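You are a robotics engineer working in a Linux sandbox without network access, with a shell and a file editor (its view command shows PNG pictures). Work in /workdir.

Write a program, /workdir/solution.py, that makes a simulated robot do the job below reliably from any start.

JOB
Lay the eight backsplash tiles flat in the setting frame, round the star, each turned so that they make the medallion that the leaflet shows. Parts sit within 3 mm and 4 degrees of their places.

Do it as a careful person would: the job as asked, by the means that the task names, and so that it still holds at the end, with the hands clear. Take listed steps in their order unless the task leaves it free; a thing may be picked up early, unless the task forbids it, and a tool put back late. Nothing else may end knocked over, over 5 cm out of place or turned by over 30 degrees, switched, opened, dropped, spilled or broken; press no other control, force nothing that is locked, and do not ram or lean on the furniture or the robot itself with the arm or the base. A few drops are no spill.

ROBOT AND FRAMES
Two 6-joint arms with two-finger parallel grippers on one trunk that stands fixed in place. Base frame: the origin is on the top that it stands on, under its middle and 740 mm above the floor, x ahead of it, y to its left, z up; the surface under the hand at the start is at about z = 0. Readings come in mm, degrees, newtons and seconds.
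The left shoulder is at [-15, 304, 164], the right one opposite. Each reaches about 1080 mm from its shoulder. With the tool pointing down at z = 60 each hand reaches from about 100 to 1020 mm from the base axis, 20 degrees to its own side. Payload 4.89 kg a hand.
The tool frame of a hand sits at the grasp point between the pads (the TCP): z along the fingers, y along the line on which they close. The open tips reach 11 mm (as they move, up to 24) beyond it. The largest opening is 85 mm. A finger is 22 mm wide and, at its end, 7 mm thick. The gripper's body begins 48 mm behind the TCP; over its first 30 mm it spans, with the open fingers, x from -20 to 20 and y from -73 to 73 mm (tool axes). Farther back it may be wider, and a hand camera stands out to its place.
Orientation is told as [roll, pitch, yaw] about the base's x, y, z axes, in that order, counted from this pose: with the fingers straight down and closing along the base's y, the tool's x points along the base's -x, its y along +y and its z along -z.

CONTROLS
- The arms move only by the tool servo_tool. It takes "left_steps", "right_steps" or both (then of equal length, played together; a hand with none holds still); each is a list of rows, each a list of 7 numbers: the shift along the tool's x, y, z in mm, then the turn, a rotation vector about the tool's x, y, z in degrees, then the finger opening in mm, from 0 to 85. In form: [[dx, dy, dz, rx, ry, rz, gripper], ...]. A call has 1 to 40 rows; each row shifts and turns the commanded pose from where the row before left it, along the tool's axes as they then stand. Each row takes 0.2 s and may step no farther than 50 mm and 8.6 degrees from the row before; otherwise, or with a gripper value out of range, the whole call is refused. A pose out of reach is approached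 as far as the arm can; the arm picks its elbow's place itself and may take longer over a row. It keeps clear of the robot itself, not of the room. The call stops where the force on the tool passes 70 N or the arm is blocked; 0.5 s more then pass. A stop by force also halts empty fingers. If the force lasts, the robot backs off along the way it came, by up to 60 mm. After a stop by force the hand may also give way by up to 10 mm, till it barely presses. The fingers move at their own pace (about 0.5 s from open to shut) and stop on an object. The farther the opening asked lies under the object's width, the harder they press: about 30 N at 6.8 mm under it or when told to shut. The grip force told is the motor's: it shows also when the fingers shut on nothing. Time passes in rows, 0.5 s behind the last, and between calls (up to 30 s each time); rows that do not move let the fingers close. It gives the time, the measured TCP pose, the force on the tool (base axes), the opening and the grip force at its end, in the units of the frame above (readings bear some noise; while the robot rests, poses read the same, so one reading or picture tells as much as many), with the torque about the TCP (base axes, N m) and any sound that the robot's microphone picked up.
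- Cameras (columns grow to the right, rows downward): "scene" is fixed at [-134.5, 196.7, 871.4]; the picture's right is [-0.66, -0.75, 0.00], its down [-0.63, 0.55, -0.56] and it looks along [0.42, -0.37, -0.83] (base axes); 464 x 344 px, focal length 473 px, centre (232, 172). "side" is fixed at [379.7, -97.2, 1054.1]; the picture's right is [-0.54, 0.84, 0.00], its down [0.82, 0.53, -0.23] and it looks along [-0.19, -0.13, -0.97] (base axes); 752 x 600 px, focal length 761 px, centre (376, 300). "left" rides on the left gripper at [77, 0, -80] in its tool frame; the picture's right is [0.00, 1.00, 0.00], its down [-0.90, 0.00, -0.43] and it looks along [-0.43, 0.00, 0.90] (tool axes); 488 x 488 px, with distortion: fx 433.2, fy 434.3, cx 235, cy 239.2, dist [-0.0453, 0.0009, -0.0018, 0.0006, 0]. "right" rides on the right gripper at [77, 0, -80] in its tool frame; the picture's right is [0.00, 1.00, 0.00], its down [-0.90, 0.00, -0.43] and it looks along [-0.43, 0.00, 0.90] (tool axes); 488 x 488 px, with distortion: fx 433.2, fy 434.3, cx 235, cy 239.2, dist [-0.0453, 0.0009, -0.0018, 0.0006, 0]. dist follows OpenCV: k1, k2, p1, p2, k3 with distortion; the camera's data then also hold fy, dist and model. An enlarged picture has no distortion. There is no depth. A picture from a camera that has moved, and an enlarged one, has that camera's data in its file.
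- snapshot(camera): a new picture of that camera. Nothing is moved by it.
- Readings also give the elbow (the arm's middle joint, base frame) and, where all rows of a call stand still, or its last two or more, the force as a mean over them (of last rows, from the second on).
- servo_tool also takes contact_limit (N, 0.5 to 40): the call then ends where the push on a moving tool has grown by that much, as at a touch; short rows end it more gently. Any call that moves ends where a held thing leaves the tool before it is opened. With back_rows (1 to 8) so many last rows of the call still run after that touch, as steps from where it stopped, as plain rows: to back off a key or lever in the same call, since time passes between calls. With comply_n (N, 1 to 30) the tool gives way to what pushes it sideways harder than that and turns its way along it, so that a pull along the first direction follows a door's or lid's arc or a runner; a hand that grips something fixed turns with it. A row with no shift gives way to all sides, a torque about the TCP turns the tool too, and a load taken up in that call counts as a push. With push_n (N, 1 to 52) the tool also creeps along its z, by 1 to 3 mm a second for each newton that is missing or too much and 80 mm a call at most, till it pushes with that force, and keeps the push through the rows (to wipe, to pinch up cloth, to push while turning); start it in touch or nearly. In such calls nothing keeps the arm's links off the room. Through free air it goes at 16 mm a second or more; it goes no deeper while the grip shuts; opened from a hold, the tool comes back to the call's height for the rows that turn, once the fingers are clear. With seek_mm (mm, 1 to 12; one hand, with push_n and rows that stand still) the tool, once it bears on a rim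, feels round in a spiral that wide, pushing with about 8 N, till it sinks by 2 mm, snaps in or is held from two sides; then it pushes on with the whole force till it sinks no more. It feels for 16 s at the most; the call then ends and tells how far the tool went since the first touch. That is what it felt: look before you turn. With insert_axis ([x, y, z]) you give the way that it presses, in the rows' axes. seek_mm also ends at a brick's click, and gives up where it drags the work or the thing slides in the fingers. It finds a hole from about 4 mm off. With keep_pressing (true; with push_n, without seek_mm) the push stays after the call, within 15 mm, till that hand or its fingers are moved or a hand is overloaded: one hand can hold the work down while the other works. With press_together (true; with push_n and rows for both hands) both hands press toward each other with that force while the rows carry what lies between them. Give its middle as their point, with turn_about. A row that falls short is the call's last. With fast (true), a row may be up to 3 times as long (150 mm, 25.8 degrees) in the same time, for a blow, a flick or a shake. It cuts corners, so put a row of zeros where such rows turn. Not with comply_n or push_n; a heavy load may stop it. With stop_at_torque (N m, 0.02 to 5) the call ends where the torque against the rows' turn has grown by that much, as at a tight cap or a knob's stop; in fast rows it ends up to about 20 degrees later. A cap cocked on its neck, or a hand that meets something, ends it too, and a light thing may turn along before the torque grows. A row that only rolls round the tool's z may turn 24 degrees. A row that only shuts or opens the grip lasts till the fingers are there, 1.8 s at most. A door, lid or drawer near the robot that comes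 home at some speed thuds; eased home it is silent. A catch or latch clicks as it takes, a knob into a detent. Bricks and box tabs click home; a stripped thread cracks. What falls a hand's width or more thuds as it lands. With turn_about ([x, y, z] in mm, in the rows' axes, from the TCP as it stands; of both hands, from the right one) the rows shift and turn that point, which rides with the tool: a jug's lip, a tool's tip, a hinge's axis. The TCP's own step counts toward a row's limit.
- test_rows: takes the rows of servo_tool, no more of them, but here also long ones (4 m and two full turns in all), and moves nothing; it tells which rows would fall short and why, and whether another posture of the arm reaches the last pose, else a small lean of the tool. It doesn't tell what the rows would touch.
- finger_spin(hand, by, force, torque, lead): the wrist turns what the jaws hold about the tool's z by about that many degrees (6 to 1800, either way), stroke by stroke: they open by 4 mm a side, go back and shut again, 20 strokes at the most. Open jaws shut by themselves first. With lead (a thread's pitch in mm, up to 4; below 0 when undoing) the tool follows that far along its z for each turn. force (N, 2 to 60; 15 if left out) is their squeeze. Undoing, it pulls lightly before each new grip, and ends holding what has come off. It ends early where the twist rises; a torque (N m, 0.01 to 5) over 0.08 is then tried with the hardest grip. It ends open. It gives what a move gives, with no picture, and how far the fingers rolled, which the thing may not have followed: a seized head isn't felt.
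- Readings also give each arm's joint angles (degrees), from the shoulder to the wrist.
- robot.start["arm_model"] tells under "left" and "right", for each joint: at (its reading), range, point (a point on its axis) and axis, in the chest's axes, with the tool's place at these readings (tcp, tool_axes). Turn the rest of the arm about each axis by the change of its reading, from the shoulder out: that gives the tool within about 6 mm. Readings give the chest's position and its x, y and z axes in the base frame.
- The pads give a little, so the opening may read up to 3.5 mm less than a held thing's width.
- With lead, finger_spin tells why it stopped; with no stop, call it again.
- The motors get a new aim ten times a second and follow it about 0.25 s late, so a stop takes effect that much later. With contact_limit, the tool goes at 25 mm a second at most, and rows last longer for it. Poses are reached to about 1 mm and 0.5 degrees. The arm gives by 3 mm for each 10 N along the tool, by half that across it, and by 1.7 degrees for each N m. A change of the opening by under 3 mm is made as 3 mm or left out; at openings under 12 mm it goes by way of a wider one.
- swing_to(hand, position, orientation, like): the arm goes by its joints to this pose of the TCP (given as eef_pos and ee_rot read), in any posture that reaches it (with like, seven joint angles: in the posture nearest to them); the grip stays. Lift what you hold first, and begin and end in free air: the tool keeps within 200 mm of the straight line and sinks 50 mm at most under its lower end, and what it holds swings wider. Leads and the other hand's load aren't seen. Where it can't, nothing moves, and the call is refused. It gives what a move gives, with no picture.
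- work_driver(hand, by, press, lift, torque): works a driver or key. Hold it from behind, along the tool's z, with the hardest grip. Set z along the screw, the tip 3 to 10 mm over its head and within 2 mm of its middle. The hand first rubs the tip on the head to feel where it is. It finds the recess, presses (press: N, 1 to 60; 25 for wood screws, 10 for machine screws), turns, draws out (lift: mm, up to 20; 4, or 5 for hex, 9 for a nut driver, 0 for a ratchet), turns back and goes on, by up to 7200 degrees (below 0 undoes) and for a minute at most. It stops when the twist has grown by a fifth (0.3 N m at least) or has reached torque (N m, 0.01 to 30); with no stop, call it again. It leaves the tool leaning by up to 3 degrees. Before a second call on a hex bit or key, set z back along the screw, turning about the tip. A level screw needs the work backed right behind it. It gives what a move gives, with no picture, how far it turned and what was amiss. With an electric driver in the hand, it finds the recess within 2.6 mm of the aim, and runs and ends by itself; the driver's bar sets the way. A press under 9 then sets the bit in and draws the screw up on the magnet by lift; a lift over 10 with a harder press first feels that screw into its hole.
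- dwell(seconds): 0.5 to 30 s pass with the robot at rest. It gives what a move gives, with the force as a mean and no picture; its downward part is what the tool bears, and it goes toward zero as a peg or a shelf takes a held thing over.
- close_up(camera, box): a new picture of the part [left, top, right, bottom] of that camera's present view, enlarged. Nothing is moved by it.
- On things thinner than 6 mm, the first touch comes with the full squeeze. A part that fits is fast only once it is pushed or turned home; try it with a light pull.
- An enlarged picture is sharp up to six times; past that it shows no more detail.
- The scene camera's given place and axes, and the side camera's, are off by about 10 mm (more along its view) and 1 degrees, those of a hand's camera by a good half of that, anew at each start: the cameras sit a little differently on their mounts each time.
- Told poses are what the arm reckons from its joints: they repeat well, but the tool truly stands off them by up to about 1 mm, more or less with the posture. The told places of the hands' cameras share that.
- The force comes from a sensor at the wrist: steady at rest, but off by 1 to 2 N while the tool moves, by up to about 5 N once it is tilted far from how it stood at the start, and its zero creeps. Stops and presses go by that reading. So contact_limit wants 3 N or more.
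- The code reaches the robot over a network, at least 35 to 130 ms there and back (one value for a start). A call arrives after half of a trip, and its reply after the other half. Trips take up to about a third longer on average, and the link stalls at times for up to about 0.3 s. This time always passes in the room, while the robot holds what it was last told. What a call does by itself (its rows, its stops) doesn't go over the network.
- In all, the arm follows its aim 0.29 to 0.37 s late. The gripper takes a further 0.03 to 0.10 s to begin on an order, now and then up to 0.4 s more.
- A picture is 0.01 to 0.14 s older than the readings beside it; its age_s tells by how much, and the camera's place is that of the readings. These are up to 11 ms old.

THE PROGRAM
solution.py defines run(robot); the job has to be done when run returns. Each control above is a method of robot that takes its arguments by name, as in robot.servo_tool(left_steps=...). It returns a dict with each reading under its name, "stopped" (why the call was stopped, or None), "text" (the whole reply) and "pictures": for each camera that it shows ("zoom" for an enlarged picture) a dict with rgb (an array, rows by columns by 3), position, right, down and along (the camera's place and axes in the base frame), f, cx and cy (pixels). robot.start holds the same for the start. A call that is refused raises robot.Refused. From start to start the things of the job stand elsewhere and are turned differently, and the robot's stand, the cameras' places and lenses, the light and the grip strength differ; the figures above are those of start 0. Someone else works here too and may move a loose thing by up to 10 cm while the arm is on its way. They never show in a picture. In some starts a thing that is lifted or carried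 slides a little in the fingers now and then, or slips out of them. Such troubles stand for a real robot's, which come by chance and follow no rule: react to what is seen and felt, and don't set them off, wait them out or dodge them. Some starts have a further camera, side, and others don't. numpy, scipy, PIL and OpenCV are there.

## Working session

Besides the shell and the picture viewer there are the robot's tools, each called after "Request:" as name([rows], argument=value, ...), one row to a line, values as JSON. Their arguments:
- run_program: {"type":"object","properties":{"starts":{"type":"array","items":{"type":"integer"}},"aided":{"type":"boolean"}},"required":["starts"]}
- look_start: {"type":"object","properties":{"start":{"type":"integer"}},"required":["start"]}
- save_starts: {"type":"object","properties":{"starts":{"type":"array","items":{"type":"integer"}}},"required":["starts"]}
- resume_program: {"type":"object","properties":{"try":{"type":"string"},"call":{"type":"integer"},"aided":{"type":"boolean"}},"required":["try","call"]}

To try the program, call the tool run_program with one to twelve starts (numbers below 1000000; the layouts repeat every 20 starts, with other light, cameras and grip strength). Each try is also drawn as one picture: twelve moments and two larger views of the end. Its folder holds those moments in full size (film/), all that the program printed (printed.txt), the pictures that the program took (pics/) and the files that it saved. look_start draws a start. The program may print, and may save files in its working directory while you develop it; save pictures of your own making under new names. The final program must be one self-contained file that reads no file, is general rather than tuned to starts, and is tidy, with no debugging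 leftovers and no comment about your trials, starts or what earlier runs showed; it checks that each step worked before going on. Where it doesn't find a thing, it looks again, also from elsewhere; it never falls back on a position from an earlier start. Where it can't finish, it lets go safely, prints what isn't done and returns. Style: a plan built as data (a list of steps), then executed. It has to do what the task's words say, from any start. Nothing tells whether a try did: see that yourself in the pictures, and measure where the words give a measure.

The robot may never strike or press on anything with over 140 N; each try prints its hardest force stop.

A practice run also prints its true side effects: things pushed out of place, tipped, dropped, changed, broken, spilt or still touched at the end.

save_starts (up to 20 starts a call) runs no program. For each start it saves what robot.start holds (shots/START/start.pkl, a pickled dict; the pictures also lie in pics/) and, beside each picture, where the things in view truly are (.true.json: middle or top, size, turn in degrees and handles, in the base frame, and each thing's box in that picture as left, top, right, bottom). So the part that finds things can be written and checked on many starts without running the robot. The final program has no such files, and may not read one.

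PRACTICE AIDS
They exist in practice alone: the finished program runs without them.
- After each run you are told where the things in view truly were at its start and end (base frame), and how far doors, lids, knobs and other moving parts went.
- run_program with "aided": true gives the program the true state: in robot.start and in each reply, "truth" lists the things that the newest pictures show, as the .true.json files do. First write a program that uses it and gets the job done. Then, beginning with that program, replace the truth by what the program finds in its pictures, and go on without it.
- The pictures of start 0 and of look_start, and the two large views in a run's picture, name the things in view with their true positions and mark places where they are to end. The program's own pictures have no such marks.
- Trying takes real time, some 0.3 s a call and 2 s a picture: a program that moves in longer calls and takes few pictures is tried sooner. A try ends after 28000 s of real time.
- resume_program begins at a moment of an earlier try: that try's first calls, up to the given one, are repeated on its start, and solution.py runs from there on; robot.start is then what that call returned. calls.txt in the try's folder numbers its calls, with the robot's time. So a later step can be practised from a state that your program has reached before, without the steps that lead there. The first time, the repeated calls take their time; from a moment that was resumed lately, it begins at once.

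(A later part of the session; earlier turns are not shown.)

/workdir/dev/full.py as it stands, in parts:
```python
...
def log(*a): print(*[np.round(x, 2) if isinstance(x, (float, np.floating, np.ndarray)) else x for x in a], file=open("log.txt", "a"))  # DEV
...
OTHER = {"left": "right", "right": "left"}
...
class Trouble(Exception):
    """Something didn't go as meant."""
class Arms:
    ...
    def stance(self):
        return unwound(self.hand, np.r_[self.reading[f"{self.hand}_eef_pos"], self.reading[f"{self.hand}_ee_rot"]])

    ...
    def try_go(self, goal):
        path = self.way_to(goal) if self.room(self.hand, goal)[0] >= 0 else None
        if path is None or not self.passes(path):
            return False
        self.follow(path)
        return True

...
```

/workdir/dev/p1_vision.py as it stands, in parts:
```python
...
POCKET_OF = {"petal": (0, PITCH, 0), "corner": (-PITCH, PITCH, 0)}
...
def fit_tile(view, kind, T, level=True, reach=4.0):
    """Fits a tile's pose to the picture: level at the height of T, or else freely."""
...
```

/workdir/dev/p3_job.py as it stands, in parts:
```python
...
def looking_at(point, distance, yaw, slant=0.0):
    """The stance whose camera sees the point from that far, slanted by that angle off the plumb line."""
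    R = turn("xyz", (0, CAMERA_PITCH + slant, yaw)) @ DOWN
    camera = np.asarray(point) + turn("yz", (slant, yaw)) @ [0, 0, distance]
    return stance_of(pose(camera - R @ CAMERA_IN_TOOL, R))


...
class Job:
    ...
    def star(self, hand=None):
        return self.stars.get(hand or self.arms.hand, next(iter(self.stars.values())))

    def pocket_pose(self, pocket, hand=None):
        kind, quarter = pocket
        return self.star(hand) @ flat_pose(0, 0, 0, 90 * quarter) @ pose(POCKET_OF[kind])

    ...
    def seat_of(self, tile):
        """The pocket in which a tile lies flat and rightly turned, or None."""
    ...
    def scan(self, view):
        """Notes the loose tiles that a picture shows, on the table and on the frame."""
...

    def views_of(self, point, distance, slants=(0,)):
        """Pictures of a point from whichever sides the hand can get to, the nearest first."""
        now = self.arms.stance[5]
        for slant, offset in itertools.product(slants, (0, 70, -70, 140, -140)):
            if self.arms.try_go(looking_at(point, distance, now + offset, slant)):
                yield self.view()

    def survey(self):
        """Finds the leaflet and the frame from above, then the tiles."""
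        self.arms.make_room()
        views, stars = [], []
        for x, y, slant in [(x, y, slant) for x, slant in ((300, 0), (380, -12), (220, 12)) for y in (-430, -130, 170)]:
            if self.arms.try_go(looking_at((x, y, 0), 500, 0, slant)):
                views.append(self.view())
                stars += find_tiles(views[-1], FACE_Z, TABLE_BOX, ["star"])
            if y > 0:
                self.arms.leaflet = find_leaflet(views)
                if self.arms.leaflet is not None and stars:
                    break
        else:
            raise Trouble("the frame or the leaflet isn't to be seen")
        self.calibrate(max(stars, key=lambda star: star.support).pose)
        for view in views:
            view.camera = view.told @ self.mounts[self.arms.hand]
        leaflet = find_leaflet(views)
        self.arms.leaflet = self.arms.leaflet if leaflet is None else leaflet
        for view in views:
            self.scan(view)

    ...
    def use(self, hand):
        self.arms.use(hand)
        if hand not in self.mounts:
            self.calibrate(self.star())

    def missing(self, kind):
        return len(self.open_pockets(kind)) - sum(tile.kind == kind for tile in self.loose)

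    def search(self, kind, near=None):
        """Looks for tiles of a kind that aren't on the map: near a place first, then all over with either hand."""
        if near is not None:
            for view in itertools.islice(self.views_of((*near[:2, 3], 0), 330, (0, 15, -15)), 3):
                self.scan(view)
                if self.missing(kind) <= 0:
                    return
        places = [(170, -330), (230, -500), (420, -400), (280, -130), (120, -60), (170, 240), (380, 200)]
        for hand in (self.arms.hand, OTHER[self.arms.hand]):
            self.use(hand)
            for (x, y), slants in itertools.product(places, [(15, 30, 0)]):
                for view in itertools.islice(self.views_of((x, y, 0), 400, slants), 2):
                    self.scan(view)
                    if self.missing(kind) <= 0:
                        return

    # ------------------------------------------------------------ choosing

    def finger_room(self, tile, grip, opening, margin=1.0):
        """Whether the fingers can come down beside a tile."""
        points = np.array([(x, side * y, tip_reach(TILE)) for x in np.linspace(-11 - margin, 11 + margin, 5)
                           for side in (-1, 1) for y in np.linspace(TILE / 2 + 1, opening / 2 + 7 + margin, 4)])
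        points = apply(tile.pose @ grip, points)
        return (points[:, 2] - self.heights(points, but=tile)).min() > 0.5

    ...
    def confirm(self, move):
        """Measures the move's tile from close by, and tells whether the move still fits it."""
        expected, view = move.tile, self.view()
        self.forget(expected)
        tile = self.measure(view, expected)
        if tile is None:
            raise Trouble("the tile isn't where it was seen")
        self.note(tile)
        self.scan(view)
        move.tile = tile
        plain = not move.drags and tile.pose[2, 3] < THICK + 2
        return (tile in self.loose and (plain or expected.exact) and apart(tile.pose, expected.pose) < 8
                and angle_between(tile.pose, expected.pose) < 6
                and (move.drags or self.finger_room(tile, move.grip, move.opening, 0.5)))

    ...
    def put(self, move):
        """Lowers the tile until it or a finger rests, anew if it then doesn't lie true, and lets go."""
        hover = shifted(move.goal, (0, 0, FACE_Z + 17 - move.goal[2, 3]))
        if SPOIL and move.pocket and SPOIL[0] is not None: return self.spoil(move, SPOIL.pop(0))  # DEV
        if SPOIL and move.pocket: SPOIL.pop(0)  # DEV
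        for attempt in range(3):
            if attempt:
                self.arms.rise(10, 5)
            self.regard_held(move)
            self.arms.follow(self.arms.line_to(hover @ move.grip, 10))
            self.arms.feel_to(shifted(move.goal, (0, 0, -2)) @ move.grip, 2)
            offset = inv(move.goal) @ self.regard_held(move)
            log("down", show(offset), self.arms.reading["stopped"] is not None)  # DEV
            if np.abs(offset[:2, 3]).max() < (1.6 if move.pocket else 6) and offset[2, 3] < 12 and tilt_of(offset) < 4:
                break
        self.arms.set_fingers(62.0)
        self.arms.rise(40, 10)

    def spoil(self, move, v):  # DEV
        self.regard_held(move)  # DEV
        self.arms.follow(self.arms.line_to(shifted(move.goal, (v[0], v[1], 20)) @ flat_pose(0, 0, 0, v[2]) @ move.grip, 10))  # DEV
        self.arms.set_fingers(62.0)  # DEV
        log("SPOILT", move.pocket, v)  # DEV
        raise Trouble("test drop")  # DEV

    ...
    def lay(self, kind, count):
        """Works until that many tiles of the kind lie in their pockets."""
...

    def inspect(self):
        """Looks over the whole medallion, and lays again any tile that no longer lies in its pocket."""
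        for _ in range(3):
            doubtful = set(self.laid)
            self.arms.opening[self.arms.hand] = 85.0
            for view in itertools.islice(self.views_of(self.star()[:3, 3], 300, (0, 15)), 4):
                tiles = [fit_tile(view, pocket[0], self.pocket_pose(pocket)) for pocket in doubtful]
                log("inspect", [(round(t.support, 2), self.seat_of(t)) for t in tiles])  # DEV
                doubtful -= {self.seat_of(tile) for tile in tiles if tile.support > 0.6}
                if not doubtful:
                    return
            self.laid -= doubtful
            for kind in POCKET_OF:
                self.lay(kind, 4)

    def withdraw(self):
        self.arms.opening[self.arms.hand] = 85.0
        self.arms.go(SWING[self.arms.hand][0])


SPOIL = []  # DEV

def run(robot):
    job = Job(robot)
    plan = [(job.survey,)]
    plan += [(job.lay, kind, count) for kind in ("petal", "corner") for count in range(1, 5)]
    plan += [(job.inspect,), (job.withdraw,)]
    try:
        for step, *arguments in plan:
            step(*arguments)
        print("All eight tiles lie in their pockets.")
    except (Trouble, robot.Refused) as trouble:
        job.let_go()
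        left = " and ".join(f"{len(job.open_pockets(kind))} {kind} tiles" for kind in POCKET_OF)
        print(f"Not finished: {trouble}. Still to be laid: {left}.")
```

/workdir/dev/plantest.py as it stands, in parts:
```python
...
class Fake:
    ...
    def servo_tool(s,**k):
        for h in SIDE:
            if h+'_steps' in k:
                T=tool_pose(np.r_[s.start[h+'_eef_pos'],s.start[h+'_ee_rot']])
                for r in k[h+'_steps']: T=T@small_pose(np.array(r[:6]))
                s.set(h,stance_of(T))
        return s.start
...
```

```bash
cd /workdir; cat > dev/brief.sh <<'E'
#!/bin/bash
# brief.sh run_dir...: one line per move
for d in "$@"; do echo "== $d"; tr -d "(),'[]" < $d/log.txt | awk '
/^MOVE/{printf "\n%s %s %d,%d,%d/%d o%d>%s%s c%d:",substr($2,1,1),substr($3,1,1),$4,$5,$6,$8,$18,$20,($20=="None"?"":$21),$(NF-2)}
/^held/{ if ($3*$3+$4*$4+$5*$5>6 || $9>0) printf " h(%s %s %s t%s)",$3,$4,$5,$9}
/^down/{printf " d(%s %s %s)",$2,$3,$4}
/^CHECK/{printf " %s(%s %s %s y%s t%s)",$(NF-7),$(NF-6),$(NF-5),$(NF-4),$(NF-2),$NF}
/^at /{printf " X@%d,%d,%d",$2,$3,$4}
/^refused/{printf " ref"} /^TEST/{printf " T"} /^SPOILT/{printf " SPOILT"} /^dragged/{printf " drag"} /^calibrated/{printf "\n cal %s n%s %s",$2,$3,$NF} /^inspect/{printf "\n%s",$0} /^leaflet/{printf " %s",$0}'; echo; done
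E
chmod +x dev/brief.sh; dev/brief.sh runs/011_start{8,9,10,13}; grep TEST runs/011*/log.txt | cut -c1-220
```

```text
== runs/011_start8
 leaflet 0.89 465.0 -135.0 0.0 yaw -6.0 tilt 0.0
 cal right n6 0.23 leaflet 0.93 471.0 -138.0 0.0 yaw -6.0 tilt 0.0
r p 341,113,12/81 o64>petal0 c17: d(-0.2 0.7 1.2) True(-0.2 0.2 -0.3 y-0.3 t0.2)
r p 376,-267,12/95 o64>petal2 c23: d(0.1 -0.3 1.9) True(-0.3 -0.4 -0.4 y-0.5 t0.2)
r p 350,213,12/124 o64>petal1 c30: X@347,206,59
r p 348,214,12/122 o64>petal1 c30: d(0.6 -0.2 2.1) True(0.8 0.5 -0.7 y-0.0 t0.4)
r p 256,-251,12/167 o64>petal3 c50: X@257,-242,60
r p 257,-251,12/159 o64>petal3 c49: d(0.1 0.2 1.6) True(0.0 0.3 -0.8 y-0.0 t0.3)
r c 73,-139,12/-52 o64>corner0 c25: h(0.0 0.2 -6.0 t0.0) d(0.2 -0.5 2.7) True(-0.3 0.3 -0.5 y-0.8 t0.3)
r c 111,12,12/-66 o64>corner3 c28: h(-0.2 0.2 -4.5 t0.0) d(-0.1 0.0 4.6) True(0.0 -0.4 -0.3 y0.1 t0.5)
r c 238,349,12/92 o64>corner1 c45: d(0.3 -0.1 8.8) True(0.1 0.5 -0.3 y0.0 t0.5)
 cal left n6 0.25
l c 200,-351,12/104 o64>corner2 c73: d(-0.0 0.4 7.7) True(-0.1 0.0 -0.2 y0.2 t0.3)
inspect np.float640.99 corner 3 np.float640.99 petal 2 np.float640.99 corner 2 np.float640.9 corner 1 np.float640.89 petal 1 np.float640.98 petal 0 np.float640.88 corner 0 np.float641.0 petal 3
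== runs/011_start9
 leaflet 0.89 498.0 -207.0 0.0 yaw 3.0 tilt 0.0
 cal right n6 0.27 leaflet 0.92 507.0 -204.0 0.0 yaw 3.0 tilt 0.0
r p 153,106,12/1 o64>petal0 c24: d(0.3 0.2 0.7) True(-0.2 0.2 -1.0 y-0.4 t0.2)
r p 335,194,12/-86 o64>petal3 c34: h(0.1 -0.2 -5.6 t0.0) d(1.1 -0.0 -0.4) True(1.3 0.2 -0.8 y0.2 t0.2)
 cal left n6 0.23
l p 262,-333,12/4 o64>petal1 c64: d(0.0 -0.1 1.9) True(0.3 -0.0 -0.8 y0.2 t0.5) T ref
l p 229,-440,12/-150 o64>petal2 c49: d(-0.7 1.7 7.2) d(0.5 1.3 7.3) True(0.2 0.1 -0.9 y-0.9 t0.1)
l c 411,-325,12/-173 o64>corner2 c13: d(-0.3 0.4 7.9) True(-1.6 0.4 -0.7 y0.3 t0.4)
l c 122,-185,12/-88 o64>corner0 c20: d(-0.6 0.4 8.2) True(-0.7 0.1 -0.8 y-0.7 t0.1)
l c 360,83,12/7 o64>corner3 c24: d(0.1 0.5 8.2) True(-1.1 -1.1 -1.2 y1.7 t0.6)
l c 111,-63,12/105 o64>corner1 c25: d(0.4 -0.5 8.5) True(-1.7 0.1 -0.7 y0.0 t0.3)
inspect np.float640.98 corner 2 np.float640.98 petal 1 np.float640.92 corner 1 np.float640.98 petal 0 np.float640.95 corner 0 np.float640.99 petal 3 np.float641.0 corner 3 np.float640.99 petal 2
== runs/011_start10
 leaflet 0.86 480.0 -165.0 0.0 yaw 8.0 tilt 0.0
 cal right n6 0.28 leaflet 0.86 486.0 -162.0 0.0 yaw 9.0 tilt 0.0
r p 322,127,12/27 o64>petal0 c24: d(0.4 0.4 1.1) True(0.1 0.7 -1.1 y0.2 t0.3)
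r p 385,260,12/-144 o64>petal3 c44: h(-0.2 -0.1 -6.8 t0.0) d(-0.3 0.1 -0.4) True(-0.1 0.5 -1.7 y-0.1 t0.4)
r p 311,-471,12/57 o64>petal2 c60: d(-0.5 -0.0 2.4) True(-0.6 0.4 -1.1 y-0.1 t0.3)
 cal left n6 0.3 T ref T ref T ref T ref
l p 208,-432,12/152 o64>None c35: X@216,-414,70
r p 198,-527,12/152 o64>None c65: d(-0.2 -0.5 0.0) False(-0.6 -0.7 0.0 y0.1 t0.0)
l p 250,-444,12/152 o64>petal1 c73: d(0.1 0.2 3.0) True(-0.4 0.3 -1.3 y-0.1 t0.4)
l c 299,-296,12/-99 o64>corner2 c15: X@352,-206,60
l c 349,-205,31/179 o20>corner2 c2:
l c 92,-279,12/156 o64>corner1 c20: d(0.1 -0.1 9.5) True(-0.2 0.2 -0.6 y0.4 t0.3)
l c 356,38,12/128 o64>corner3 c22: h(-0.6 1.5 -3.2 t0.0) d(0.1 0.7 5.6) True(0.0 0.4 -1.4 y0.2 t0.3)
l c 213,161,12/9 o64>corner0 c26: d(-0.3 0.1 8.4) True(0.3 -0.3 -1.3 y-0.5 t0.5)
inspect np.float640.98 petal 3 np.float640.99 petal 2 np.float640.82 corner 1 np.float640.83 corner 0 np.float640.99 corner 3 np.float640.5 petal 1 np.float641.0 corner 2 np.float641.0 petal 0
inspect np.float640.48 petal 1
inspect np.float640.63 petal 1
== runs/011_start13
 leaflet 0.81 483.0 -69.0 0.0 yaw -6.0 tilt 0.0
 cal right n6 0.23 leaflet 0.82 486.0 -72.0 0.0 yaw -6.0 tilt 0.0
r p 387,97,12/-81 o58>petal3 c21: d(-0.3 0.8 1.4) True(-0.3 0.9 -0.2 y-0.3 t0.5)
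r p 260,229,12/22 o64>petal0 c24: d(0.2 -0.1 1.3) True(0.0 -0.2 -0.7 y-0.2 t0.2)
r p 361,-429,12/-159 o64>petal2 c34: X@360,-427,59
r p 360,-427,12/-159 o64>petal2 c34: d(0.3 -0.3 3.3) True(0.2 0.6 -0.8 y0.3 t0.8)
 cal left n6 0.26
l p 213,-400,12/100 o64>petal1 c75: d(0.6 -0.1 1.7) True(0.1 -0.3 -0.8 y-0.1 t0.2)
l c 323,-188,12/89 o64>corner1 c11: h(-0.4 -0.3 -5.0 t0.0) d(0.3 -0.1 3.3) True(-0.1 -0.3 -0.3 y-0.2 t0.1)
l c 230,137,12/-49 o64>corner0 c16: d(0.3 0.5 9.2) True(0.3 1.0 -0.3 y-0.0 t0.2)
l c 382,-319,12/-158 o64>corner2 c22: d(-0.1 0.4 8.4) True(0.1 0.4 -0.4 y-0.3 t0.5)
l c 132,101,12/56 o64>corner3 c33: h(-1.0 1.4 -4.9 t0.0) d(0.1 0.0 4.4) True(0.0 0.3 -0.4 y0.6 t0.3)
inspect np.float641.0 petal 2 np.float640.98 corner 2 np.float640.98 petal 1 np.float640.99 petal 0 np.float640.83 corner 1 np.float640.99 petal 3 np.float640.98 corner 0 np.float640.96 corner 3
runs/011_start10/log.txt:TEST 31 left hand would fall short: row 17, 18 (row 17: the arm would meet the robot's body; short by 24.0 mm and 0.0 degrees; another posture of the arm reaches the last pose)
runs/011_start10/log.txt:TEST 22 left hand would fall short: row 17 (row 17: the arm would meet the robot's body; short by 11.0 mm and 0.0 degrees; another posture of the arm reaches the last pose)
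runs/011_start10/log.txt:TEST 22 left hand would fall short: row 17 (row 17: the arm would meet the robot's body; short by 21.0 mm and 0.0 degrees; another posture of the arm reaches the last pose)
runs/011_start10/log.txt:TEST 24 left hand would fall short: row 19 (row 19: the arm would meet the robot's body; short by 13.0 mm and 0.0 degrees; another posture of the arm reaches the last pose)
runs/011_start9/log.txt:TEST 32 left hand would fall short: row 20, 21 (row 20: the arm would meet the robot's body; short by 34.0 mm and 0.0 degrees; another posture of the arm reaches the last pose)
```

```bash
cd /workdir; ls runs/011_start10/pics/*.png | tail -4; python3 dev/mont.py runs/011_start10 "-4:" 4 380 2>&1 | tail -2; cat dev/mont.py | head -20
```

```text
runs/011_start10/pics/289_left.png
runs/011_start10/pics/292_left.png
runs/011_start10/pics/295_left.png
runs/011_start10/pics/299_left.png
           ~~~~~~~~~~~~~~~^^^^^^^^^^^^^^^^^^^^^^^^^^^^^^^^^^^^^^^
ValueError: need at least one array to concatenate
import cv2,numpy as np,glob,sys,os
run=sys.argv[1]; sel=sys.argv[2] if len(sys.argv)>2 else ':'; n=int(sys.argv[3]) if len(sys.argv)>3 else 4; sz=int(sys.argv[4]) if len(sys.argv)>4 else 400
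fs=sorted(glob.glob(f'runs/{run}*/pics/*.png'),key=lambda f:int(os.path.basename(f).split('_')[0]))
fs=[f for f in fs if not os.path.basename(f).startswith('000')]
fs=eval(f'fs[{sel}]') if ':' in sel else [f for f in fs if int(os.path.basename(f).split('_')[0]) in eval('['+sel+']')]
ims=[]
for f in fs:
    im=cv2.resize(cv2.imread(f),(sz,sz),interpolation=cv2.INTER_AREA); cv2.putText(im,os.path.basename(f)[:-4],(4,18),0,.6,(0,255,0),2); ims.append(im)
while len(ims)%n: ims.append(ims[0]*0)
cv2.imwrite('pics/z.png',np.vstack([np.hstack(ims[i:i+n]) for i in range(0,len(ims),n)]))
```

```bash
cd /workdir; python3 dev/mont.py 011_start10 "-4:" 4 380
```

```text
(no output)
```

View /workdir/pics/z.png

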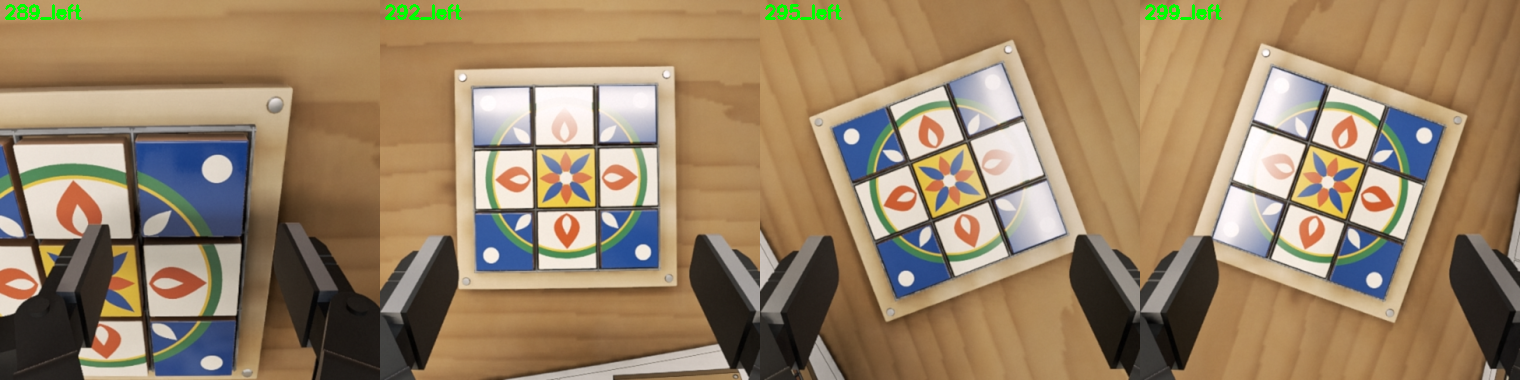

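```bash
cd /workdir; python3 - <<'E'
p='dev/p3_job.py'; s=open(p).read()
def between(a,b,new):
    global s
    i=s.index(a); j=s.index(b,i) if b else len(s)
    s=s[:i]+new+s[j:]
between("    def views_of(","    def survey(",'''    def views_of(self, point, distance, count):
        """Up to that many pictures of a point, each from another side, so that glare falls elsewhere."""
        now = self.arms.stance[5]
        for slant, offset in ((0, 0), (20, 60), (20, -60), (20, 0), (20, 120), (20, -120), (0, 90), (0, -90), (0, 180),
                              (20, 180), *((40, offset) for offset in range(-150, 181, 30))):
            if count and self.arms.try_go(looking_at(point, distance, now + offset, slant)):
                count -= 1
                yield self.view()

''')
between("        if near is not None:\n            for view","    # ------------------------------------------------------------ choosing",'''        places = [(170, -330), (230, -500), (420, -400), (280, -130), (120, -60), (170, 240), (380, 200)]
        rounds = [(hand, places) for hand in (self.arms.hand, OTHER[self.arms.hand])]
        if near is not None:
            places.sort(key=lambda place: np.linalg.norm(place - near[:2, 3]))
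            rounds.insert(0, (self.arms.hand, [near[:2, 3]]))
        for hand, places in rounds:
            self.use(hand)
            for x, y in places:
                for view in self.views_of((x, y, 0), 340, 3):
                    self.scan(view)
                    if self.missing(kind) <= 0:
                        return

''')
s=s.replace('''        if tile is None:
            raise Trouble("the tile isn't where it was seen")''','''        if tile is None:
            self.tried.append(expected.pose @ move.grip)
            raise Trouble("the tile isn't where it was seen")''')
between("    def inspect(self):","    def withdraw(",'''    def inspect(self):
        """Looks over the whole medallion, and lays again any tile that no longer lies in its pocket."""
        for _ in range(3):
            doubtful = set(self.laid)
            self.arms.opening[self.arms.hand] = 85.0
            for view in self.views_of(self.star()[:3, 3], 280, 6):
                tiles = [fit_tile(view, pocket[0], self.pocket_pose(pocket)) for pocket in doubtful]
                log("inspect", [round(float(t.support), 2) for t in tiles])  # DEV
                doubtful -= {self.seat_of(tile) for tile in tiles if tile.support > 0.6}
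                if not doubtful:
                    return
            self.laid -= doubtful
            for kind in POCKET_OF:
                self.lay(kind, 4)

''')
s=s.replace('''        if SPOIL and move.pocket and SPOIL[0] is not None: return self.spoil(move, SPOIL.pop(0))  # DEV
        if SPOIL and move.pocket: SPOIL.pop(0)  # DEV
''','''        if move.pocket and len(self.laid) in SPOIL: return self.spoil(move, SPOIL.pop(len(self.laid)))  # DEV
''')
s=s.replace("SPOIL = []  # DEV","SPOIL, SPOILING = {}, False  # DEV")
s=s.replace('''    job = Job(robot)
''','''    job = Job(robot)
    rng = np.random.default_rng(int(abs(robot.start["pictures"]["left"]["rgb"].sum())))  # DEV
    for i in range(8 * SPOILING): r, a = rng.choice([3, 4, 5.5, 8, 14, 22, 35]), rng.uniform(0, 7); SPOIL[i] = np.array([r * np.cos(a), r * np.sin(a), rng.normal(0, rng.choice([1, 4, 20]))])  # DEV
''')
open(p,'w').write(s)
E
cat > dev/build.sh <<'E'
#!/bin/bash
cd /workdir; cat dev/p0_head.py dev/p1_vision.py dev/p2_arm.py dev/p3_job.py > dev/full.py
if [ "$1" = final ]; then grep -v '# DEV$' dev/full.py | python3 -c "
import sys,re
s=re.sub(r'\n{4,}','\n\n\n',sys.stdin.read()); s=re.sub(r'\n\n\n(?=    )','\n\n',s); print(s,end='')" > solution.py
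elif [ "$1" = spoil ]; then sed -e 's/SPOILING = {}, False/SPOILING = {}, True/' -e '/print(f"Looking again/d' dev/full.py > solution.py
else cp dev/full.py solution.py; fi
python3 -c "import ast;ast.parse(open('solution.py').read())"
E
sed -i 's|/^SPOILT/{printf " SPOILT"}|/^SPOILT/{printf " SPOILT%d,%d,%d",$4,$5,$6}|' dev/brief.sh; dev/build.sh spoil
```

```text
(no output)
```

Request:
run_program(starts=[14,16,19])

```text
start 14: the program ran to its end; ended at 478 s after 331 calls; force stops 0; side effects: none; picture: runs/012_start14/film.png
truly, at the start (base frame, mm): petal tile middle [317.0, 43.0, 6.0], turned 81.0 degrees; petal tile middle [393.0, -411.0, 6.0], turned -142.0 degrees; petal tile middle [154.0, 46.0, 6.0], turned 73.0 degrees; petal tile middle [354.0, -309.0, 6.0], turned 162.0 degrees; corner tile middle [175.0, -342.0, 6.0], turned -169.0 degrees; corner tile middle [289.0, 259.0, 6.0], turned -21.0 degrees; corner tile middle [237.0, 18.0, 6.0], turned 86.0 degrees; corner tile middle [307.0, -511.0, 6.0], turned 102.0 degrees; leaflet middle [567.0, -165.0, 133.0], turned -92.0 degrees
truly, at the end (base frame, mm): petal tile middle [296.0, -93.0, 21.0], turned 0.0 degrees; petal tile middle [352.0, -151.0, 21.0], turned -90.0 degrees; petal tile middle [239.0, -151.0, 21.0], turned 90.0 degrees; petal tile middle [295.0, -206.0, 21.0], turned -180.0 degrees; corner tile middle [352.0, -207.0, 21.0], turned -180.0 degrees; corner tile middle [352.0, -93.0, 21.0], turned -90.0 degrees; corner tile middle [237.0, -94.0, 21.0], turned 0.0 degrees; corner tile middle [238.0, -207.0, 21.0], turned 90.0 degrees
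All eight tiles lie in their pockets.

start 16: the program ran to its end; ended at 601 s after 395 calls; force stops 1, the hardest at 70 N; side effects: none; picture: runs/012_start16/film.png
truly, at the start (base frame, mm): petal tile middle [78.0, 71.0, 6.0], turned -110.0 degrees; petal tile middle [427.0, -129.0, 6.0], turned 90.0 degrees; petal tile middle [408.0, 99.0, 6.0], turned -6.0 degrees; petal tile middle [300.0, -312.0, 6.0], turned -69.0 degrees; corner tile middle [81.0, -206.0, 6.0], turned -32.0 degrees; corner tile middle [118.0, -78.0, 6.0], turned 160.0 degrees; corner tile middle [265.0, 341.0, 6.0], turned 17.0 degrees; corner tile middle [411.0, -250.0, 6.0], turned 97.0 degrees; leaflet middle [592.0, -91.0, 133.0], turned -97.0 degrees
truly, at the end (base frame, mm): petal tile middle [239.0, -51.0, 21.0], turned 90.0 degrees; petal tile middle [295.0, -107.0, 21.0], turned 180.0 degrees; petal tile middle [294.0, 7.0, 21.0], turned 0.0 degrees; petal tile middle [351.0, -51.0, 21.0], turned -90.0 degrees; corner tile middle [238.0, 7.0, 21.0], turned 0.0 degrees; corner tile middle [239.0, -106.0, 21.0], turned 90.0 degrees; corner tile middle [352.0, 7.0, 21.0], turned -90.0 degrees; corner tile middle [352.0, -108.0, 21.0], turned -180.0 degrees; leaflet middle [592.0, -91.0, 133.0], turned -97.0 degrees
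All eight tiles lie in their pockets.

start 19: the program ran to its end; ended at 456 s after 320 calls; force stops 0; side effects: none; picture: runs/012_start19/film.png
truly, at the start (base frame, mm): petal tile middle [277.0, 42.0, 6.0], turned 97.0 degrees; petal tile middle [245.0, -374.0, 6.0], turned -179.0 degrees; petal tile middle [270.0, 300.0, 6.0], turned -88.0 degrees; petal tile middle [58.0, -186.0, 6.0], turned 13.0 degrees; corner tile middle [211.0, -243.0, 6.0], turned 51.0 degrees; corner tile middle [403.0, 119.0, 6.0], turned 7.0 degrees; corner tile middle [135.0, 92.0, 6.0], turned -171.0 degrees; corner tile middle [424.0, -281.0, 6.0], turned -167.0 degrees; leaflet middle [596.0, -175.0, 133.0], turned -83.0 degrees
truly, at the end (base frame, mm): petal tile middle [294.0, -44.0, 21.0], turned 0.0 degrees; petal tile middle [296.0, -156.0, 21.0], turned 180.0 degrees; petal tile middle [352.0, -99.0, 21.0], turned -90.0 degrees; petal tile middle [238.0, -101.0, 21.0], turned 91.0 degrees; corner tile middle [238.0, -158.0, 21.0], turned 90.0 degrees; corner tile middle [353.0, -42.0, 21.0], turned -90.0 degrees; corner tile middle [238.0, -43.0, 21.0], turned 0.0 degrees; corner tile middle [352.0, -157.0, 21.0], turned 179.0 degrees
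All eight tiles lie in their pockets.
```

```bash
cd /workdir; dev/brief.sh runs/012_start{14,16,19}; grep -h "^at \|^dragged" runs/012*/log.txt | grep -v "test drop" | cut -c1-330
```

```text
== runs/012_start14
 leaflet 0.84 480.0 -162.0 0.0 yaw -2.0 tilt 0.0
 cal right n6 0.28 leaflet 0.85 474.0 -162.0 0.0 yaw -2.0 tilt 0.0
r p 353,-310,12/161 o64>petal2 c13: SPOILT21,-2,1 X@317,-207,58
r p 317,-205,31/175 o64>petal2 c2:
r p 317,-206,31/175 o64>petal2 c2: d(-0.3 -0.7 2.7) True(-0.4 -0.3 -0.2 y0.1 t0.2)
r p 317,43,12/80 o64>petal0 c19: SPOILT-16,14,0 X@279,-79,58
r p 279,-79,31/-1 o64>petal0 c2:
r p 279,-79,31/-1 o64>petal0 c2: d(-0.3 0.3 2.8) True(0.3 0.6 0.1 y0.2 t0.4)
r p 153,47,12/72 o64>petal1 c22: SPOILT-1,-5,0 X@238,-154,59
r p 237,-151,31/87 o64>petal1 c0:
r p 237,-151,28/88 o20>petal1 c2: drag True(-0.6 -0.6 -0.5 y-0.1 t0.4)
r p 393,-411,12/-142 o64>petal3 c29: SPOILT0,2,0 X@351,-147,59
r p 352,-147,31/-89 o64>petal3 c0:
r p 352,-147,28/-89 o20>petal3 c2: drag True(0.8 0.3 -0.7 y0.0 t0.5)
r c 238,19,12/85 o64>corner0 c16: SPOILT2,7,10 X@242,-84,58
r c 238,-87,31/8 o20>corner0 c5:
r c 238,-87,34/8 o20>corner0 c5: drag False(-0.3 3.3 5.2 y7.8 t7.5)
r c 239,-89,32/7 o20>corner0 c3: drag True(-1.7 -0.9 0.2 y0.0 t0.9)
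r c 290,259,12/-21 o64>corner3 c40: SPOILT-1,-7,40 X@351,-100,58
r c 357,-107,31/-42 o64>corner3 c34:
r c 357,-106,36/-43 o58>corner3 c33: d(0.1 0.4 6.5) True(-0.5 0.1 -0.5 y-0.2 t0.2)
r c 306,-510,12/101 o64>corner1 c44: X@314,-509,66
r c 346,-462,12/96 o64>corner1 c28: SPOILT7,20,-5 X@246,-185,58
r c 240,-196,31/85 o20>corner1 c10:
 cal left n6 0.31
l c 240,-195,33/85 o20>corner1 c50: drag True(0.1 0.6 -0.5 y-0.3 t1.0)
l c 174,-341,12/-169 o64>corner2 c22: SPOILT0,8,-5 X@351,-198,59
l c 356,-199,31/162 o64>corner2 c32:
l c 355,-199,34/162 o64>corner2 c17: d(0.2 0.6 5.5) True(0.0 -0.4 0.2 y0.2 t0.4)
inspect 0.77 0.96 0.95 0.97 0.97 1.0 0.83 0.79
== runs/012_start16
 leaflet 0.82 504.0 -72.0 0.0 yaw -7.0 tilt 0.0
 cal right n6 0.23 leaflet 0.82 498.0 -81.0 0.0 yaw -7.0 tilt 0.0
r p 408,98,12/-6 o64>petal0 c14: SPOILT1,-7,30 X@296,0,58
r p 296,1,31/27 o64>petal0 c10:
r p 295,1,33/28 o64>petal0 c25: d(-0.2 0.2 0.1) True(-0.3 0.1 -0.7 y-0.1 t0.4)
r p 428,-128,12/89 o64>petal2 c19: h(-0.0 -0.8 -4.2 t0.0) SPOILT1,2,0 X@297,-105,63
r p 294,-106,31/179 o64>petal2 c0:
r p 300,-311,12/-68 o64>petal3 c36: SPOILT-11,-8,-7 X@349,-59,59
r p 349,-55,31/-102 o64>petal3 c1:
r p 348,-55,33/-103 o20>petal3 c6: drag False(4.5 -0.9 5.9 y-11.3 t10.6)
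r p 350,-54,32/-101 o20>petal3 c4: drag False(3.7 1.0 1.6 y-2.2 t5.7)
r p 352,-53,28/-92 o20>petal3 c3: drag True(1.4 -0.2 -0.5 y0.1 t0.2)
 cal left n6 0.31
l p 78,71,12/-110 o64>petal1 c88: X@155,13,60
l p 149,21,12/43 o58>petal1 c20: SPOILT-2,-3,19 X@235,-53,58
l p 234,-53,31/109 o64>petal1 c1:
l p 233,-53,33/110 o64>petal1 c1: d(-0.2 0.1 2.0) True(-0.2 -0.2 -0.6 y-0.2 t0.1)
l c 116,-78,12/159 o64>corner1 c17: SPOILT10,8,0 X@249,-98,59
l c 248,-98,31/90 o64>corner1 c31:
l c 248,-98,38/89 o64>corner1 c1: d(0.2 -0.2 8.8) True(0.1 -0.5 -0.4 y-0.0 t0.6)
l c 410,-249,12/97 o64>corner2 c20: h(0.5 -1.6 -6.6 t0.0) SPOILT-2,-4,1 X@349,-113,65
l c 348,-112,31/-178 o20>corner2 c6:
l c 348,-112,31/-178 o20>corner2 c6: drag False(0.1 4.3 1.5 y-1.8 t4.9)
l c 350,-111,28/178 o20>corner2 c4: drag False(-0.5 1.7 2.4 y-0.2 t5.2)
l c 351,-108,29/179 o20>corner2 c1: drag True(-0.1 0.7 -0.5 y-0.1 t0.4)
l c 82,-204,12/-31 o64>corner0 c28: X@80,-205,59
l c 79,-205,12/-30 o64>corner0 c28: X@78,-205,68
l c 62,-118,12/-30 o64>corner0 c35: SPOILT34,-3,4 X@280,3,58
l c 271,3,31/3 o64>corner0 c33:
l c 272,4,38/3 o64>corner0 c3: d(-0.3 -0.0 10.0) True(-0.7 -0.0 -0.5 y0.1 t0.2)
r c 265,341,12/17 o64>corner3 c81: h(0.7 -0.0 -4.0 t0.0) SPOILT-4,-2,2 X@347,5,62
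r c 350,6,31/-76 o20>corner3 c1:
r c 350,6,33/-76 o20>corner3 c1: drag False(-3.3 -0.2 2.5 y3.1 t5.7)
r c 351,10,29/-87 o20>corner3 c3: drag True(0.0 0.3 -0.7 y-0.1 t0.8)
inspect 0.5 1.0 0.99 0.86 1.0 0.73 1.0 0.99
inspect 0.99
== runs/012_start19
 leaflet 0.88 501.0 -189.0 0.0 yaw 7.0 tilt 0.0
 cal right n6 0.35 leaflet 0.88 501.0 -183.0 0.0 yaw 7.0 tilt 0.0
r p 277,43,12/96 o64>petal0 c30: SPOILT0,5,28 X@295,-38,58
r p 295,-37,31/26 o64>petal0 c2:
r p 294,-37,30/26 o64>petal0 c2: d(-0.4 0.2 2.7) True(-0.4 0.2 -1.1 y-0.1 t0.4)
r p 269,301,12/-87 o64>petal3 c41: SPOILT1,-5,7 X@352,-105,59
r p 350,-105,31/-82 o64>petal3 c1:
r p 350,-106,31/-82 o64>petal3 c1: d(-0.4 0.2 3.0) True(-0.7 0.6 -0.5 y0.1 t0.2)
 cal left n6 0.33
l p 244,-373,12/-178 o64>petal2 c62: SPOILT2,0,-8 X@298,-156,59
l p 298,-156,31/171 o64>petal2 c0:
l p 298,-156,30/171 o64>petal2 c0: d(-0.0 0.4 2.2) True(-0.6 0.4 -1.1 y-0.2 t0.5)
l p 58,-185,12/12 o64>petal1 c25: SPOILT-17,13,13 X@220,-86,58
l p 220,-85,31/103 o64>petal1 c3:
l p 220,-86,31/103 o64>petal1 c3: d(-0.1 0.2 1.9) True(-0.1 -0.3 -0.3 y0.4 t0.1)
l c 211,-241,12/51 o64>corner1 c11: SPOILT-3,3,-1 X@234,-152,59
l c 234,-152,31/92 o20>corner1 c5:
l c 234,-151,31/92 o20>corner1 c6: drag True(-0.9 0.5 -0.2 y-0.6 t0.5)
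l c 423,-279,12/-167 o64>corner2 c15: SPOILT2,0,4 X@354,-155,58
l c 356,-155,31/-179 o20>corner2 c4:
l c 354,-155,27/-179 o20>corner2 c3: drag True(-0.3 1.0 -0.4 y-0.8 t0.2)
l c 402,119,12/6 o64>corner3 c23: SPOILT6,4,-1 X@358,-39,59
l c 358,-38,31/-92 o20>corner3 c8:
l c 358,-38,31/-92 o20>corner3 c7: drag True(-0.8 1.4 0.1 y0.5 t0.6)
l c 135,92,12/-170 o64>corner0 c28: SPOILT3,21,-10 X@241,-21,58
l c 240,-21,31/-7 o64>corner0 c2:
l c 239,-21,31/-7 o58>corner0 c38: d(0.4 0.1 2.3) True(0.9 0.1 -0.9 y-0.2 t1.0)
inspect 0.97 0.98 0.99 0.83 0.79 0.98 0.98 0.82
dragged None time_s: 180.7
dragged None time_s: 222.3
dragged None time_s: 268.3
dragged None time_s: 282.9
at [314.9, -509.8, 66.2, 0.3, -0.1, 11.3] 65.3 t 333.6 the tile isn't where it was seen
dragged None time_s: 414.0
dragged None time_s: 175.4
dragged None time_s: 190.8
dragged None time_s: 205.9
at [155.0, 13.7, 60.1, 0.2, -0.1, 70.6] 45.1 t 265.7 stopped in row 28 (left hand): the held thing left the tool; the commanded pose is now the measured one
dragged stopped in row 4 (left hand): the force on the tool passed its limit at 70 N (the readings are from after the stop); the commanded pose is now the measured one time_s: 410.9
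dragged None time_s: 425.4
dragged None time_s: 440.1
at [80.4, -205.4, 59.1, 0.2, 0.0, -31.5] 43.3 t 454.7 stopped in row 5 (left hand): the held thing left the tool; the commanded pose is now the measured one
at [78.7, -205.7, 68.4, -0.1, -0.4, -210.1] 64.5 t 466.6 the tile isn't where it was seen
dragged None time_s: 576.1
dragged None time_s: 589.3
dragged None time_s: 311.9
dragged None time_s: 352.6
dragged None time_s: 394.2
```

```bash
cd /workdir; awk '$2>396 && $2<418' runs/012_start16/calls.txt; grep -n -B7 -A3 "70 N" runs/012_start16/log.txt | cut -c1-250; grep -A14 "70 N" runs/012_start16/log.txt | head -0; grep calibrated runs/012_start16/log.txt
```

```text
259 401.2 s servo_tool
260 401.4 s snapshot
261 402.6 s test_rows
262 403.8 s servo_tool
263 403.9 s snapshot
264 405.9 s servo_tool
265 407.5 s servo_tool
266 409.6 s servo_tool
267 410.9 s servo_tool
268 412.3 s servo_tool
269 413.8 s servo_tool
270 413.9 s snapshot
271 414.2 s test_rows
272 416.5 s servo_tool
273 416.6 s snapshot
164-SPOILT ('corner', 2) [-2.43 -4.94  1.12]
165-at [349.4, -113.8, 65.3, 0.0, -0.3, 91.0] 61.9 t 388.0 test drop
166-seen corner (348.7 -112.7 31.6 yaw -178.8 tilt 0.0) 0.98
167-MOVE left corner (348.7 -112.7 31.6 yaw -178.8 tilt 0.0) tool [349, -113, 56, 0, 0, -179] 20.0 to ('corner', 2) (350.6 -106.7 27.0 yaw 179.9 tilt 0.0) 6.28 t 391.0
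168-measure corner (348.6 -112.7 31.4 yaw -178.8 tilt 0.2) 0.98
169-MOVE left corner (348.6 -112.7 31.4 yaw -178.8 tilt 0.2) tool [349, -113, 55, 0, 0, -179] 20.0 to ('corner', 2) (350.6 -106.7 27.0 yaw 179.9 tilt 0.0) 6.31 t 401.2
170-measure corner (348.4 -112.5 30.7 yaw -179.0 tilt 0.7) 0.97
171:dragged stopped in row 4 (left hand): the force on the tool passed its limit at 70 N (the readings are from after the stop); the commanded pose is now the measured one time_s: 410.9
172-left_eef_pos: [349.8, -110.3, 55.1]
173-left_ee_rot: [0.2, 0.3, -179.5]
174-left_wrist_force: [0.2, 0.5, 1.6]
calibrated right 6 [ 1.76 -0.99  2.35] [ 0.26 -0.81  0.36] (295.2 -49.5 27.0 yaw -0.1 tilt 0.0) 0.23
calibrated left 6 [-2.13  0.06 -7.13] [-0.1  -0.43  0.39] (294.1 -50.0 27.0 yaw -0.1 tilt 0.0) 0.31
```

```bash
cd /workdir; cat > solution.py <<'E'
import numpy as np
def run(robot):
    def p(tag,r): print(tag,r['time_s'],r['left_eef_pos'],r['left_ee_rot'],'F',r['left_wrist_force'],r['left_moment'],r['left_gripper_width'],(r['stopped'] or '')[:70])
    p('start',robot.start)
    # the same slide, one row a call; tool y is about base -y here
    for i in range(5):
        p('row',robot.servo_tool(left_steps=[[0.4,-1.2,0,0,0,0,20]],push_n=5))
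    for i in range(2):
        p('row',robot.servo_tool(left_steps=[[0.4,-1.2,0,0,0,0,20]],push_n=5))
    r=robot.servo_tool(left_steps=[[0,0,-10,0,0,0,20],[0,0,-20,0,0,0,64]])
E
```

```text
(no output)
```

Request:
resume_program(try="012_start16", call=266)

```text
start 16: the program ran to its end; ended at 418 s after 8 calls; force stops 0; side effects: none; picture: runs/013_start16/film.png
truly, at the start (base frame, mm): petal tile middle [78.0, 71.0, 6.0], turned -110.0 degrees; petal tile middle [427.0, -129.0, 6.0], turned 90.0 degrees; petal tile middle [408.0, 99.0, 6.0], turned -6.0 degrees; petal tile middle [300.0, -312.0, 6.0], turned -69.0 degrees; corner tile middle [81.0, -206.0, 6.0], turned -32.0 degrees; corner tile middle [118.0, -78.0, 6.0], turned 160.0 degrees; corner tile middle [265.0, 341.0, 6.0], turned 17.0 degrees; corner tile middle [411.0, -250.0, 6.0], turned 97.0 degrees; leaflet middle [592.0, -91.0, 133.0], turned -97.0 degrees
truly, at the end (base frame, mm): petal tile middle [239.0, -50.0, 21.0], turned 90.0 degrees; petal tile middle [295.0, -107.0, 21.0], turned 180.0 degrees; petal tile middle [295.0, 6.0, 21.0], turned 0.0 degrees; petal tile middle [351.0, -51.0, 21.0], turned -90.0 degrees; corner tile middle [81.0, -206.0, 6.0], turned -32.0 degrees; corner tile middle [239.0, -106.0, 21.0], turned 90.0 degrees; corner tile middle [265.0, 341.0, 6.0], turned 17.0 degrees; corner tile middle [353.0, -106.0, 21.0], turned -180.0 degrees; leaflet middle [592.0, -91.0, 133.0], turned -97.0 degrees
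start 409.6 [348.0, -113.2, 56.2] [-0.8, 0.2, -179.1] F [-0.3, -0.9, 0.1] [0.14, -0.05, 0.01] 20.4 stopped in row 8 (left hand): the force on the tool changed by as much
row 410.5 [348.1, -113.0, 56.1] [-0.6, 0.1, -179.1] F [-2.0, -1.5, 4.3] [0.06, 0.02, 0.02] 20.4 
row 411.5 [349.2, -111.6, 55.3] [-0.7, 0.1, -179.1] F [-0.9, -1.2, 2.5] [0.09, 0.0, 0.0] 20.4 
row 412.4 [349.7, -110.3, 55.1] [-0.5, 0.1, -179.0] F [-1.1, -2.4, 3.5] [0.03, -0.02, 0.01] 20.8 
row 413.4 [350.0, -109.1, 54.8] [-0.5, 0.1, -179.0] F [-0.9, -2.7, 3.7] [0.05, 0.0, 0.02] 20.8 
row 414.3 [350.4, -106.6, 52.8] [-0.8, 0.1, -179.0] F [0.1, -0.5, -0.6] [0.09, 0.01, 0.02] 20.4 
row 415.3 [350.8, -106.2, 51.3] [-0.8, 0.1, -179.1] F [-0.4, -1.3, 0.8] [0.12, -0.01, 0.01] 20.4 
row 416.2 [350.8, -106.0, 51.1] [-0.6, 0.1, -179.1] F [-1.8, -2.5, 4.6] [0.04, 0.05, 0.0] 20.8
```

```bash
cd /workdir; cat > solution.py <<'E'
import numpy as np
def run(robot):
    def p(tag,r): print(tag,r['time_s'],r['left_eef_pos'],r['left_ee_rot'],'F',r['left_wrist_force'],r['left_gripper_width'],(r['stopped'] or '')[:60])
    for i in range(8):
        r=robot.servo_tool(left_steps=[[0,0,1.0,0,0,0,20]]); p('z',r)
        if r['stopped'] or r['left_wrist_force'][2]>45: break
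    p('up',robot.servo_tool(left_steps=[[0,0,-10,0,0,0,20],[0,0,-10,0,0,0,20]]))
    for step in (4,2):
        p('feel%d'%step,robot.servo_tool(left_steps=[[0,0,step,0,0,0,20]]*(28//step),contact_limit=4))
        p('up',robot.servo_tool(left_steps=[[0,0,-7,0,0,0,20],[0,0,-7,0,0,0,20]]))
    r=robot.servo_tool(left_steps=[[0,0,-10,0,0,0,20],[0,0,-20,0,0,0,64]])
E
```

```text
(no output)
```

Request:
resume_program(try="012_start16", call=266)

```text
start 16: the program ran to its end; ended at 428 s after 14 calls; force stops 0; side effects: none; picture: runs/014_start16/film.png
truly, at the start (base frame, mm): petal tile middle [78.0, 71.0, 6.0], turned -110.0 degrees; petal tile middle [427.0, -129.0, 6.0], turned 90.0 degrees; petal tile middle [408.0, 99.0, 6.0], turned -6.0 degrees; petal tile middle [300.0, -312.0, 6.0], turned -69.0 degrees; corner tile middle [81.0, -206.0, 6.0], turned -32.0 degrees; corner tile middle [118.0, -78.0, 6.0], turned 160.0 degrees; corner tile middle [265.0, 341.0, 6.0], turned 17.0 degrees; corner tile middle [411.0, -250.0, 6.0], turned 97.0 degrees; leaflet middle [592.0, -91.0, 133.0], turned -97.0 degrees
truly, at the end (base frame, mm): petal tile middle [239.0, -50.0, 21.0], turned 90.0 degrees; petal tile middle [295.0, -107.0, 21.0], turned 180.0 degrees; petal tile middle [295.0, 6.0, 21.0], turned 0.0 degrees; petal tile middle [351.0, -51.0, 21.0], turned -90.0 degrees; corner tile middle [81.0, -206.0, 6.0], turned -32.0 degrees; corner tile middle [239.0, -106.0, 21.0], turned 90.0 degrees; corner tile middle [265.0, 341.0, 6.0], turned 17.0 degrees; corner tile middle [350.0, -112.0, 26.0], turned -179.0 degrees; leaflet middle [592.0, -91.0, 133.0], turned -97.0 degrees
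z 410.5 [348.0, -113.2, 56.2] [-0.8, 0.1, -179.1] F [-0.4, -0.4, 2.5] 20.4 
z 411.5 [348.0, -113.4, 56.2] [-0.7, 0.1, -179.1] F [-0.9, 0.0, 4.7] 20.4 
z 412.4 [348.4, -113.9, 56.1] [-0.6, 0.1, -179.1] F [-1.6, -0.2, 6.5] 20.4 
z 413.4 [348.5, -114.0, 56.0] [-0.5, 0.1, -179.1] F [-3.0, -0.8, 9.1] 20.8 
z 414.3 [348.5, -114.3, 55.9] [-0.4, 0.1, -179.1] F [-3.7, -0.5, 11.2] 20.8 
z 415.3 [348.5, -114.3, 55.9] [-0.4, 0.1, -179.1] F [-3.7, -0.6, 11.5] 20.8 
z 416.9 [349.0, -115.2, 55.9] [-0.4, 0.2, -178.8] F [-2.5, -0.2, 16.2] 16.4 
z 417.8 [349.0, -115.2, 55.9] [-0.4, 0.2, -178.8] F [-2.2, -0.2, 16.4] 16.4 
up 419.6 [348.3, -113.3, 68.1] [-0.9, 0.5, -178.8] F [0.1, -0.8, -0.6] 19.9 
feel4 421.3 [348.5, -113.3, 56.2] [-0.9, 0.5, -178.8] F [0.0, -0.8, 0.3] 19.9 stopped in row 5 (left hand): the force on the tool changed 
up 422.4 [348.2, -113.4, 69.9] [-0.9, 0.5, -178.8] F [0.0, -1.1, -0.4] 19.9 
feel2 425.0 [348.4, -113.6, 56.3] [-0.9, 0.5, -178.8] F [-0.1, -0.6, -0.1] 19.9 stopped in row 10 (left hand): the force on the tool changed
up 426.1 [348.1, -113.6, 70.2] [-0.9, 0.5, -178.8] F [0.0, -0.2, -0.5] 19.9
```

```bash
cd /workdir; cat > solution.py <<'E'
import numpy as np
def run(robot):
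    def p(tag,r): print(tag,r['time_s'],r['left_eef_pos'],r['left_ee_rot'],'F',r['left_wrist_force'],r['left_gripper_width'],(r['stopped'] or '')[:80])
    c=[np.array([1.8*np.cos(a),-1.8*np.sin(a)]) for a in np.radians(range(0,361,45))]
    c=np.diff([np.zeros(2)]+c+[np.zeros(2)],axis=0)
    rows=[[0.87,-2.2,1.7,0,0,0,20]]*3+[[float(x),float(y),0,0,0,0,20] for x,y in c]
    r=robot.servo_tool(left_steps=rows,push_n=8); p('orig',r); print(r['text'][-500:])
    r=robot.servo_tool(left_steps=[[0,0,-10,0,0,0,20],[0,0,-20,0,0,0,64]])
E
```

```text
(no output)
```

Request:
resume_program(try="012_start16", call=266)

```text
start 16: the program ran to its end; ended at 415 s after 2 calls; force stops 0; side effects: none; picture: runs/015_start16/film.png
truly, at the start (base frame, mm): petal tile middle [78.0, 71.0, 6.0], turned -110.0 degrees; petal tile middle [427.0, -129.0, 6.0], turned 90.0 degrees; petal tile middle [408.0, 99.0, 6.0], turned -6.0 degrees; petal tile middle [300.0, -312.0, 6.0], turned -69.0 degrees; corner tile middle [81.0, -206.0, 6.0], turned -32.0 degrees; corner tile middle [118.0, -78.0, 6.0], turned 160.0 degrees; corner tile middle [265.0, 341.0, 6.0], turned 17.0 degrees; corner tile middle [411.0, -250.0, 6.0], turned 97.0 degrees; leaflet middle [592.0, -91.0, 133.0], turned -97.0 degrees
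truly, at the end (base frame, mm): petal tile middle [239.0, -50.0, 21.0], turned 90.0 degrees; petal tile middle [295.0, -107.0, 21.0], turned 180.0 degrees; petal tile middle [295.0, 6.0, 21.0], turned 0.0 degrees; petal tile middle [351.0, -51.0, 21.0], turned -90.0 degrees; corner tile middle [81.0, -206.0, 6.0], turned -32.0 degrees; corner tile middle [239.0, -106.0, 21.0], turned 90.0 degrees; corner tile middle [265.0, 341.0, 6.0], turned 17.0 degrees; corner tile middle [352.0, -106.0, 21.0], turned 180.0 degrees; leaflet middle [592.0, -91.0, 133.0], turned -97.0 degrees
orig 412.9 [351.2, -106.2, 51.3] [-0.7, 0.3, -178.6] F [1.1, -0.5, 1.2] 20.4 
.7, -130.2]
left_elbow: [179.0, 275.1, 544.9]
right_eef_pos: [-272.2, -766.0, 382.0]
right_ee_rot: [0.0, 0.0, -149.9]
right_wrist_force: [-0.6, -0.8, -0.2]
right_moment: [0.14, -0.09, 0.0]
right_gripper_width: 63.6
right_gripper_force: 0.0
right_joint angles: [-150.0, -4.1, 0.0, 88.8, 84.8, 90.0, -0.1]
right_elbow: [90.1, -410.9, 588.1]
left joints allow a turn about the tool's z of: [40.0, -300.0]
chest position: [0.1, -0.0, 164.0]
chest axes: [[1.0, 0.0, 0.0], [0.0, 1.0, 0.0], [0.0, 0.0, 1.0]]
```

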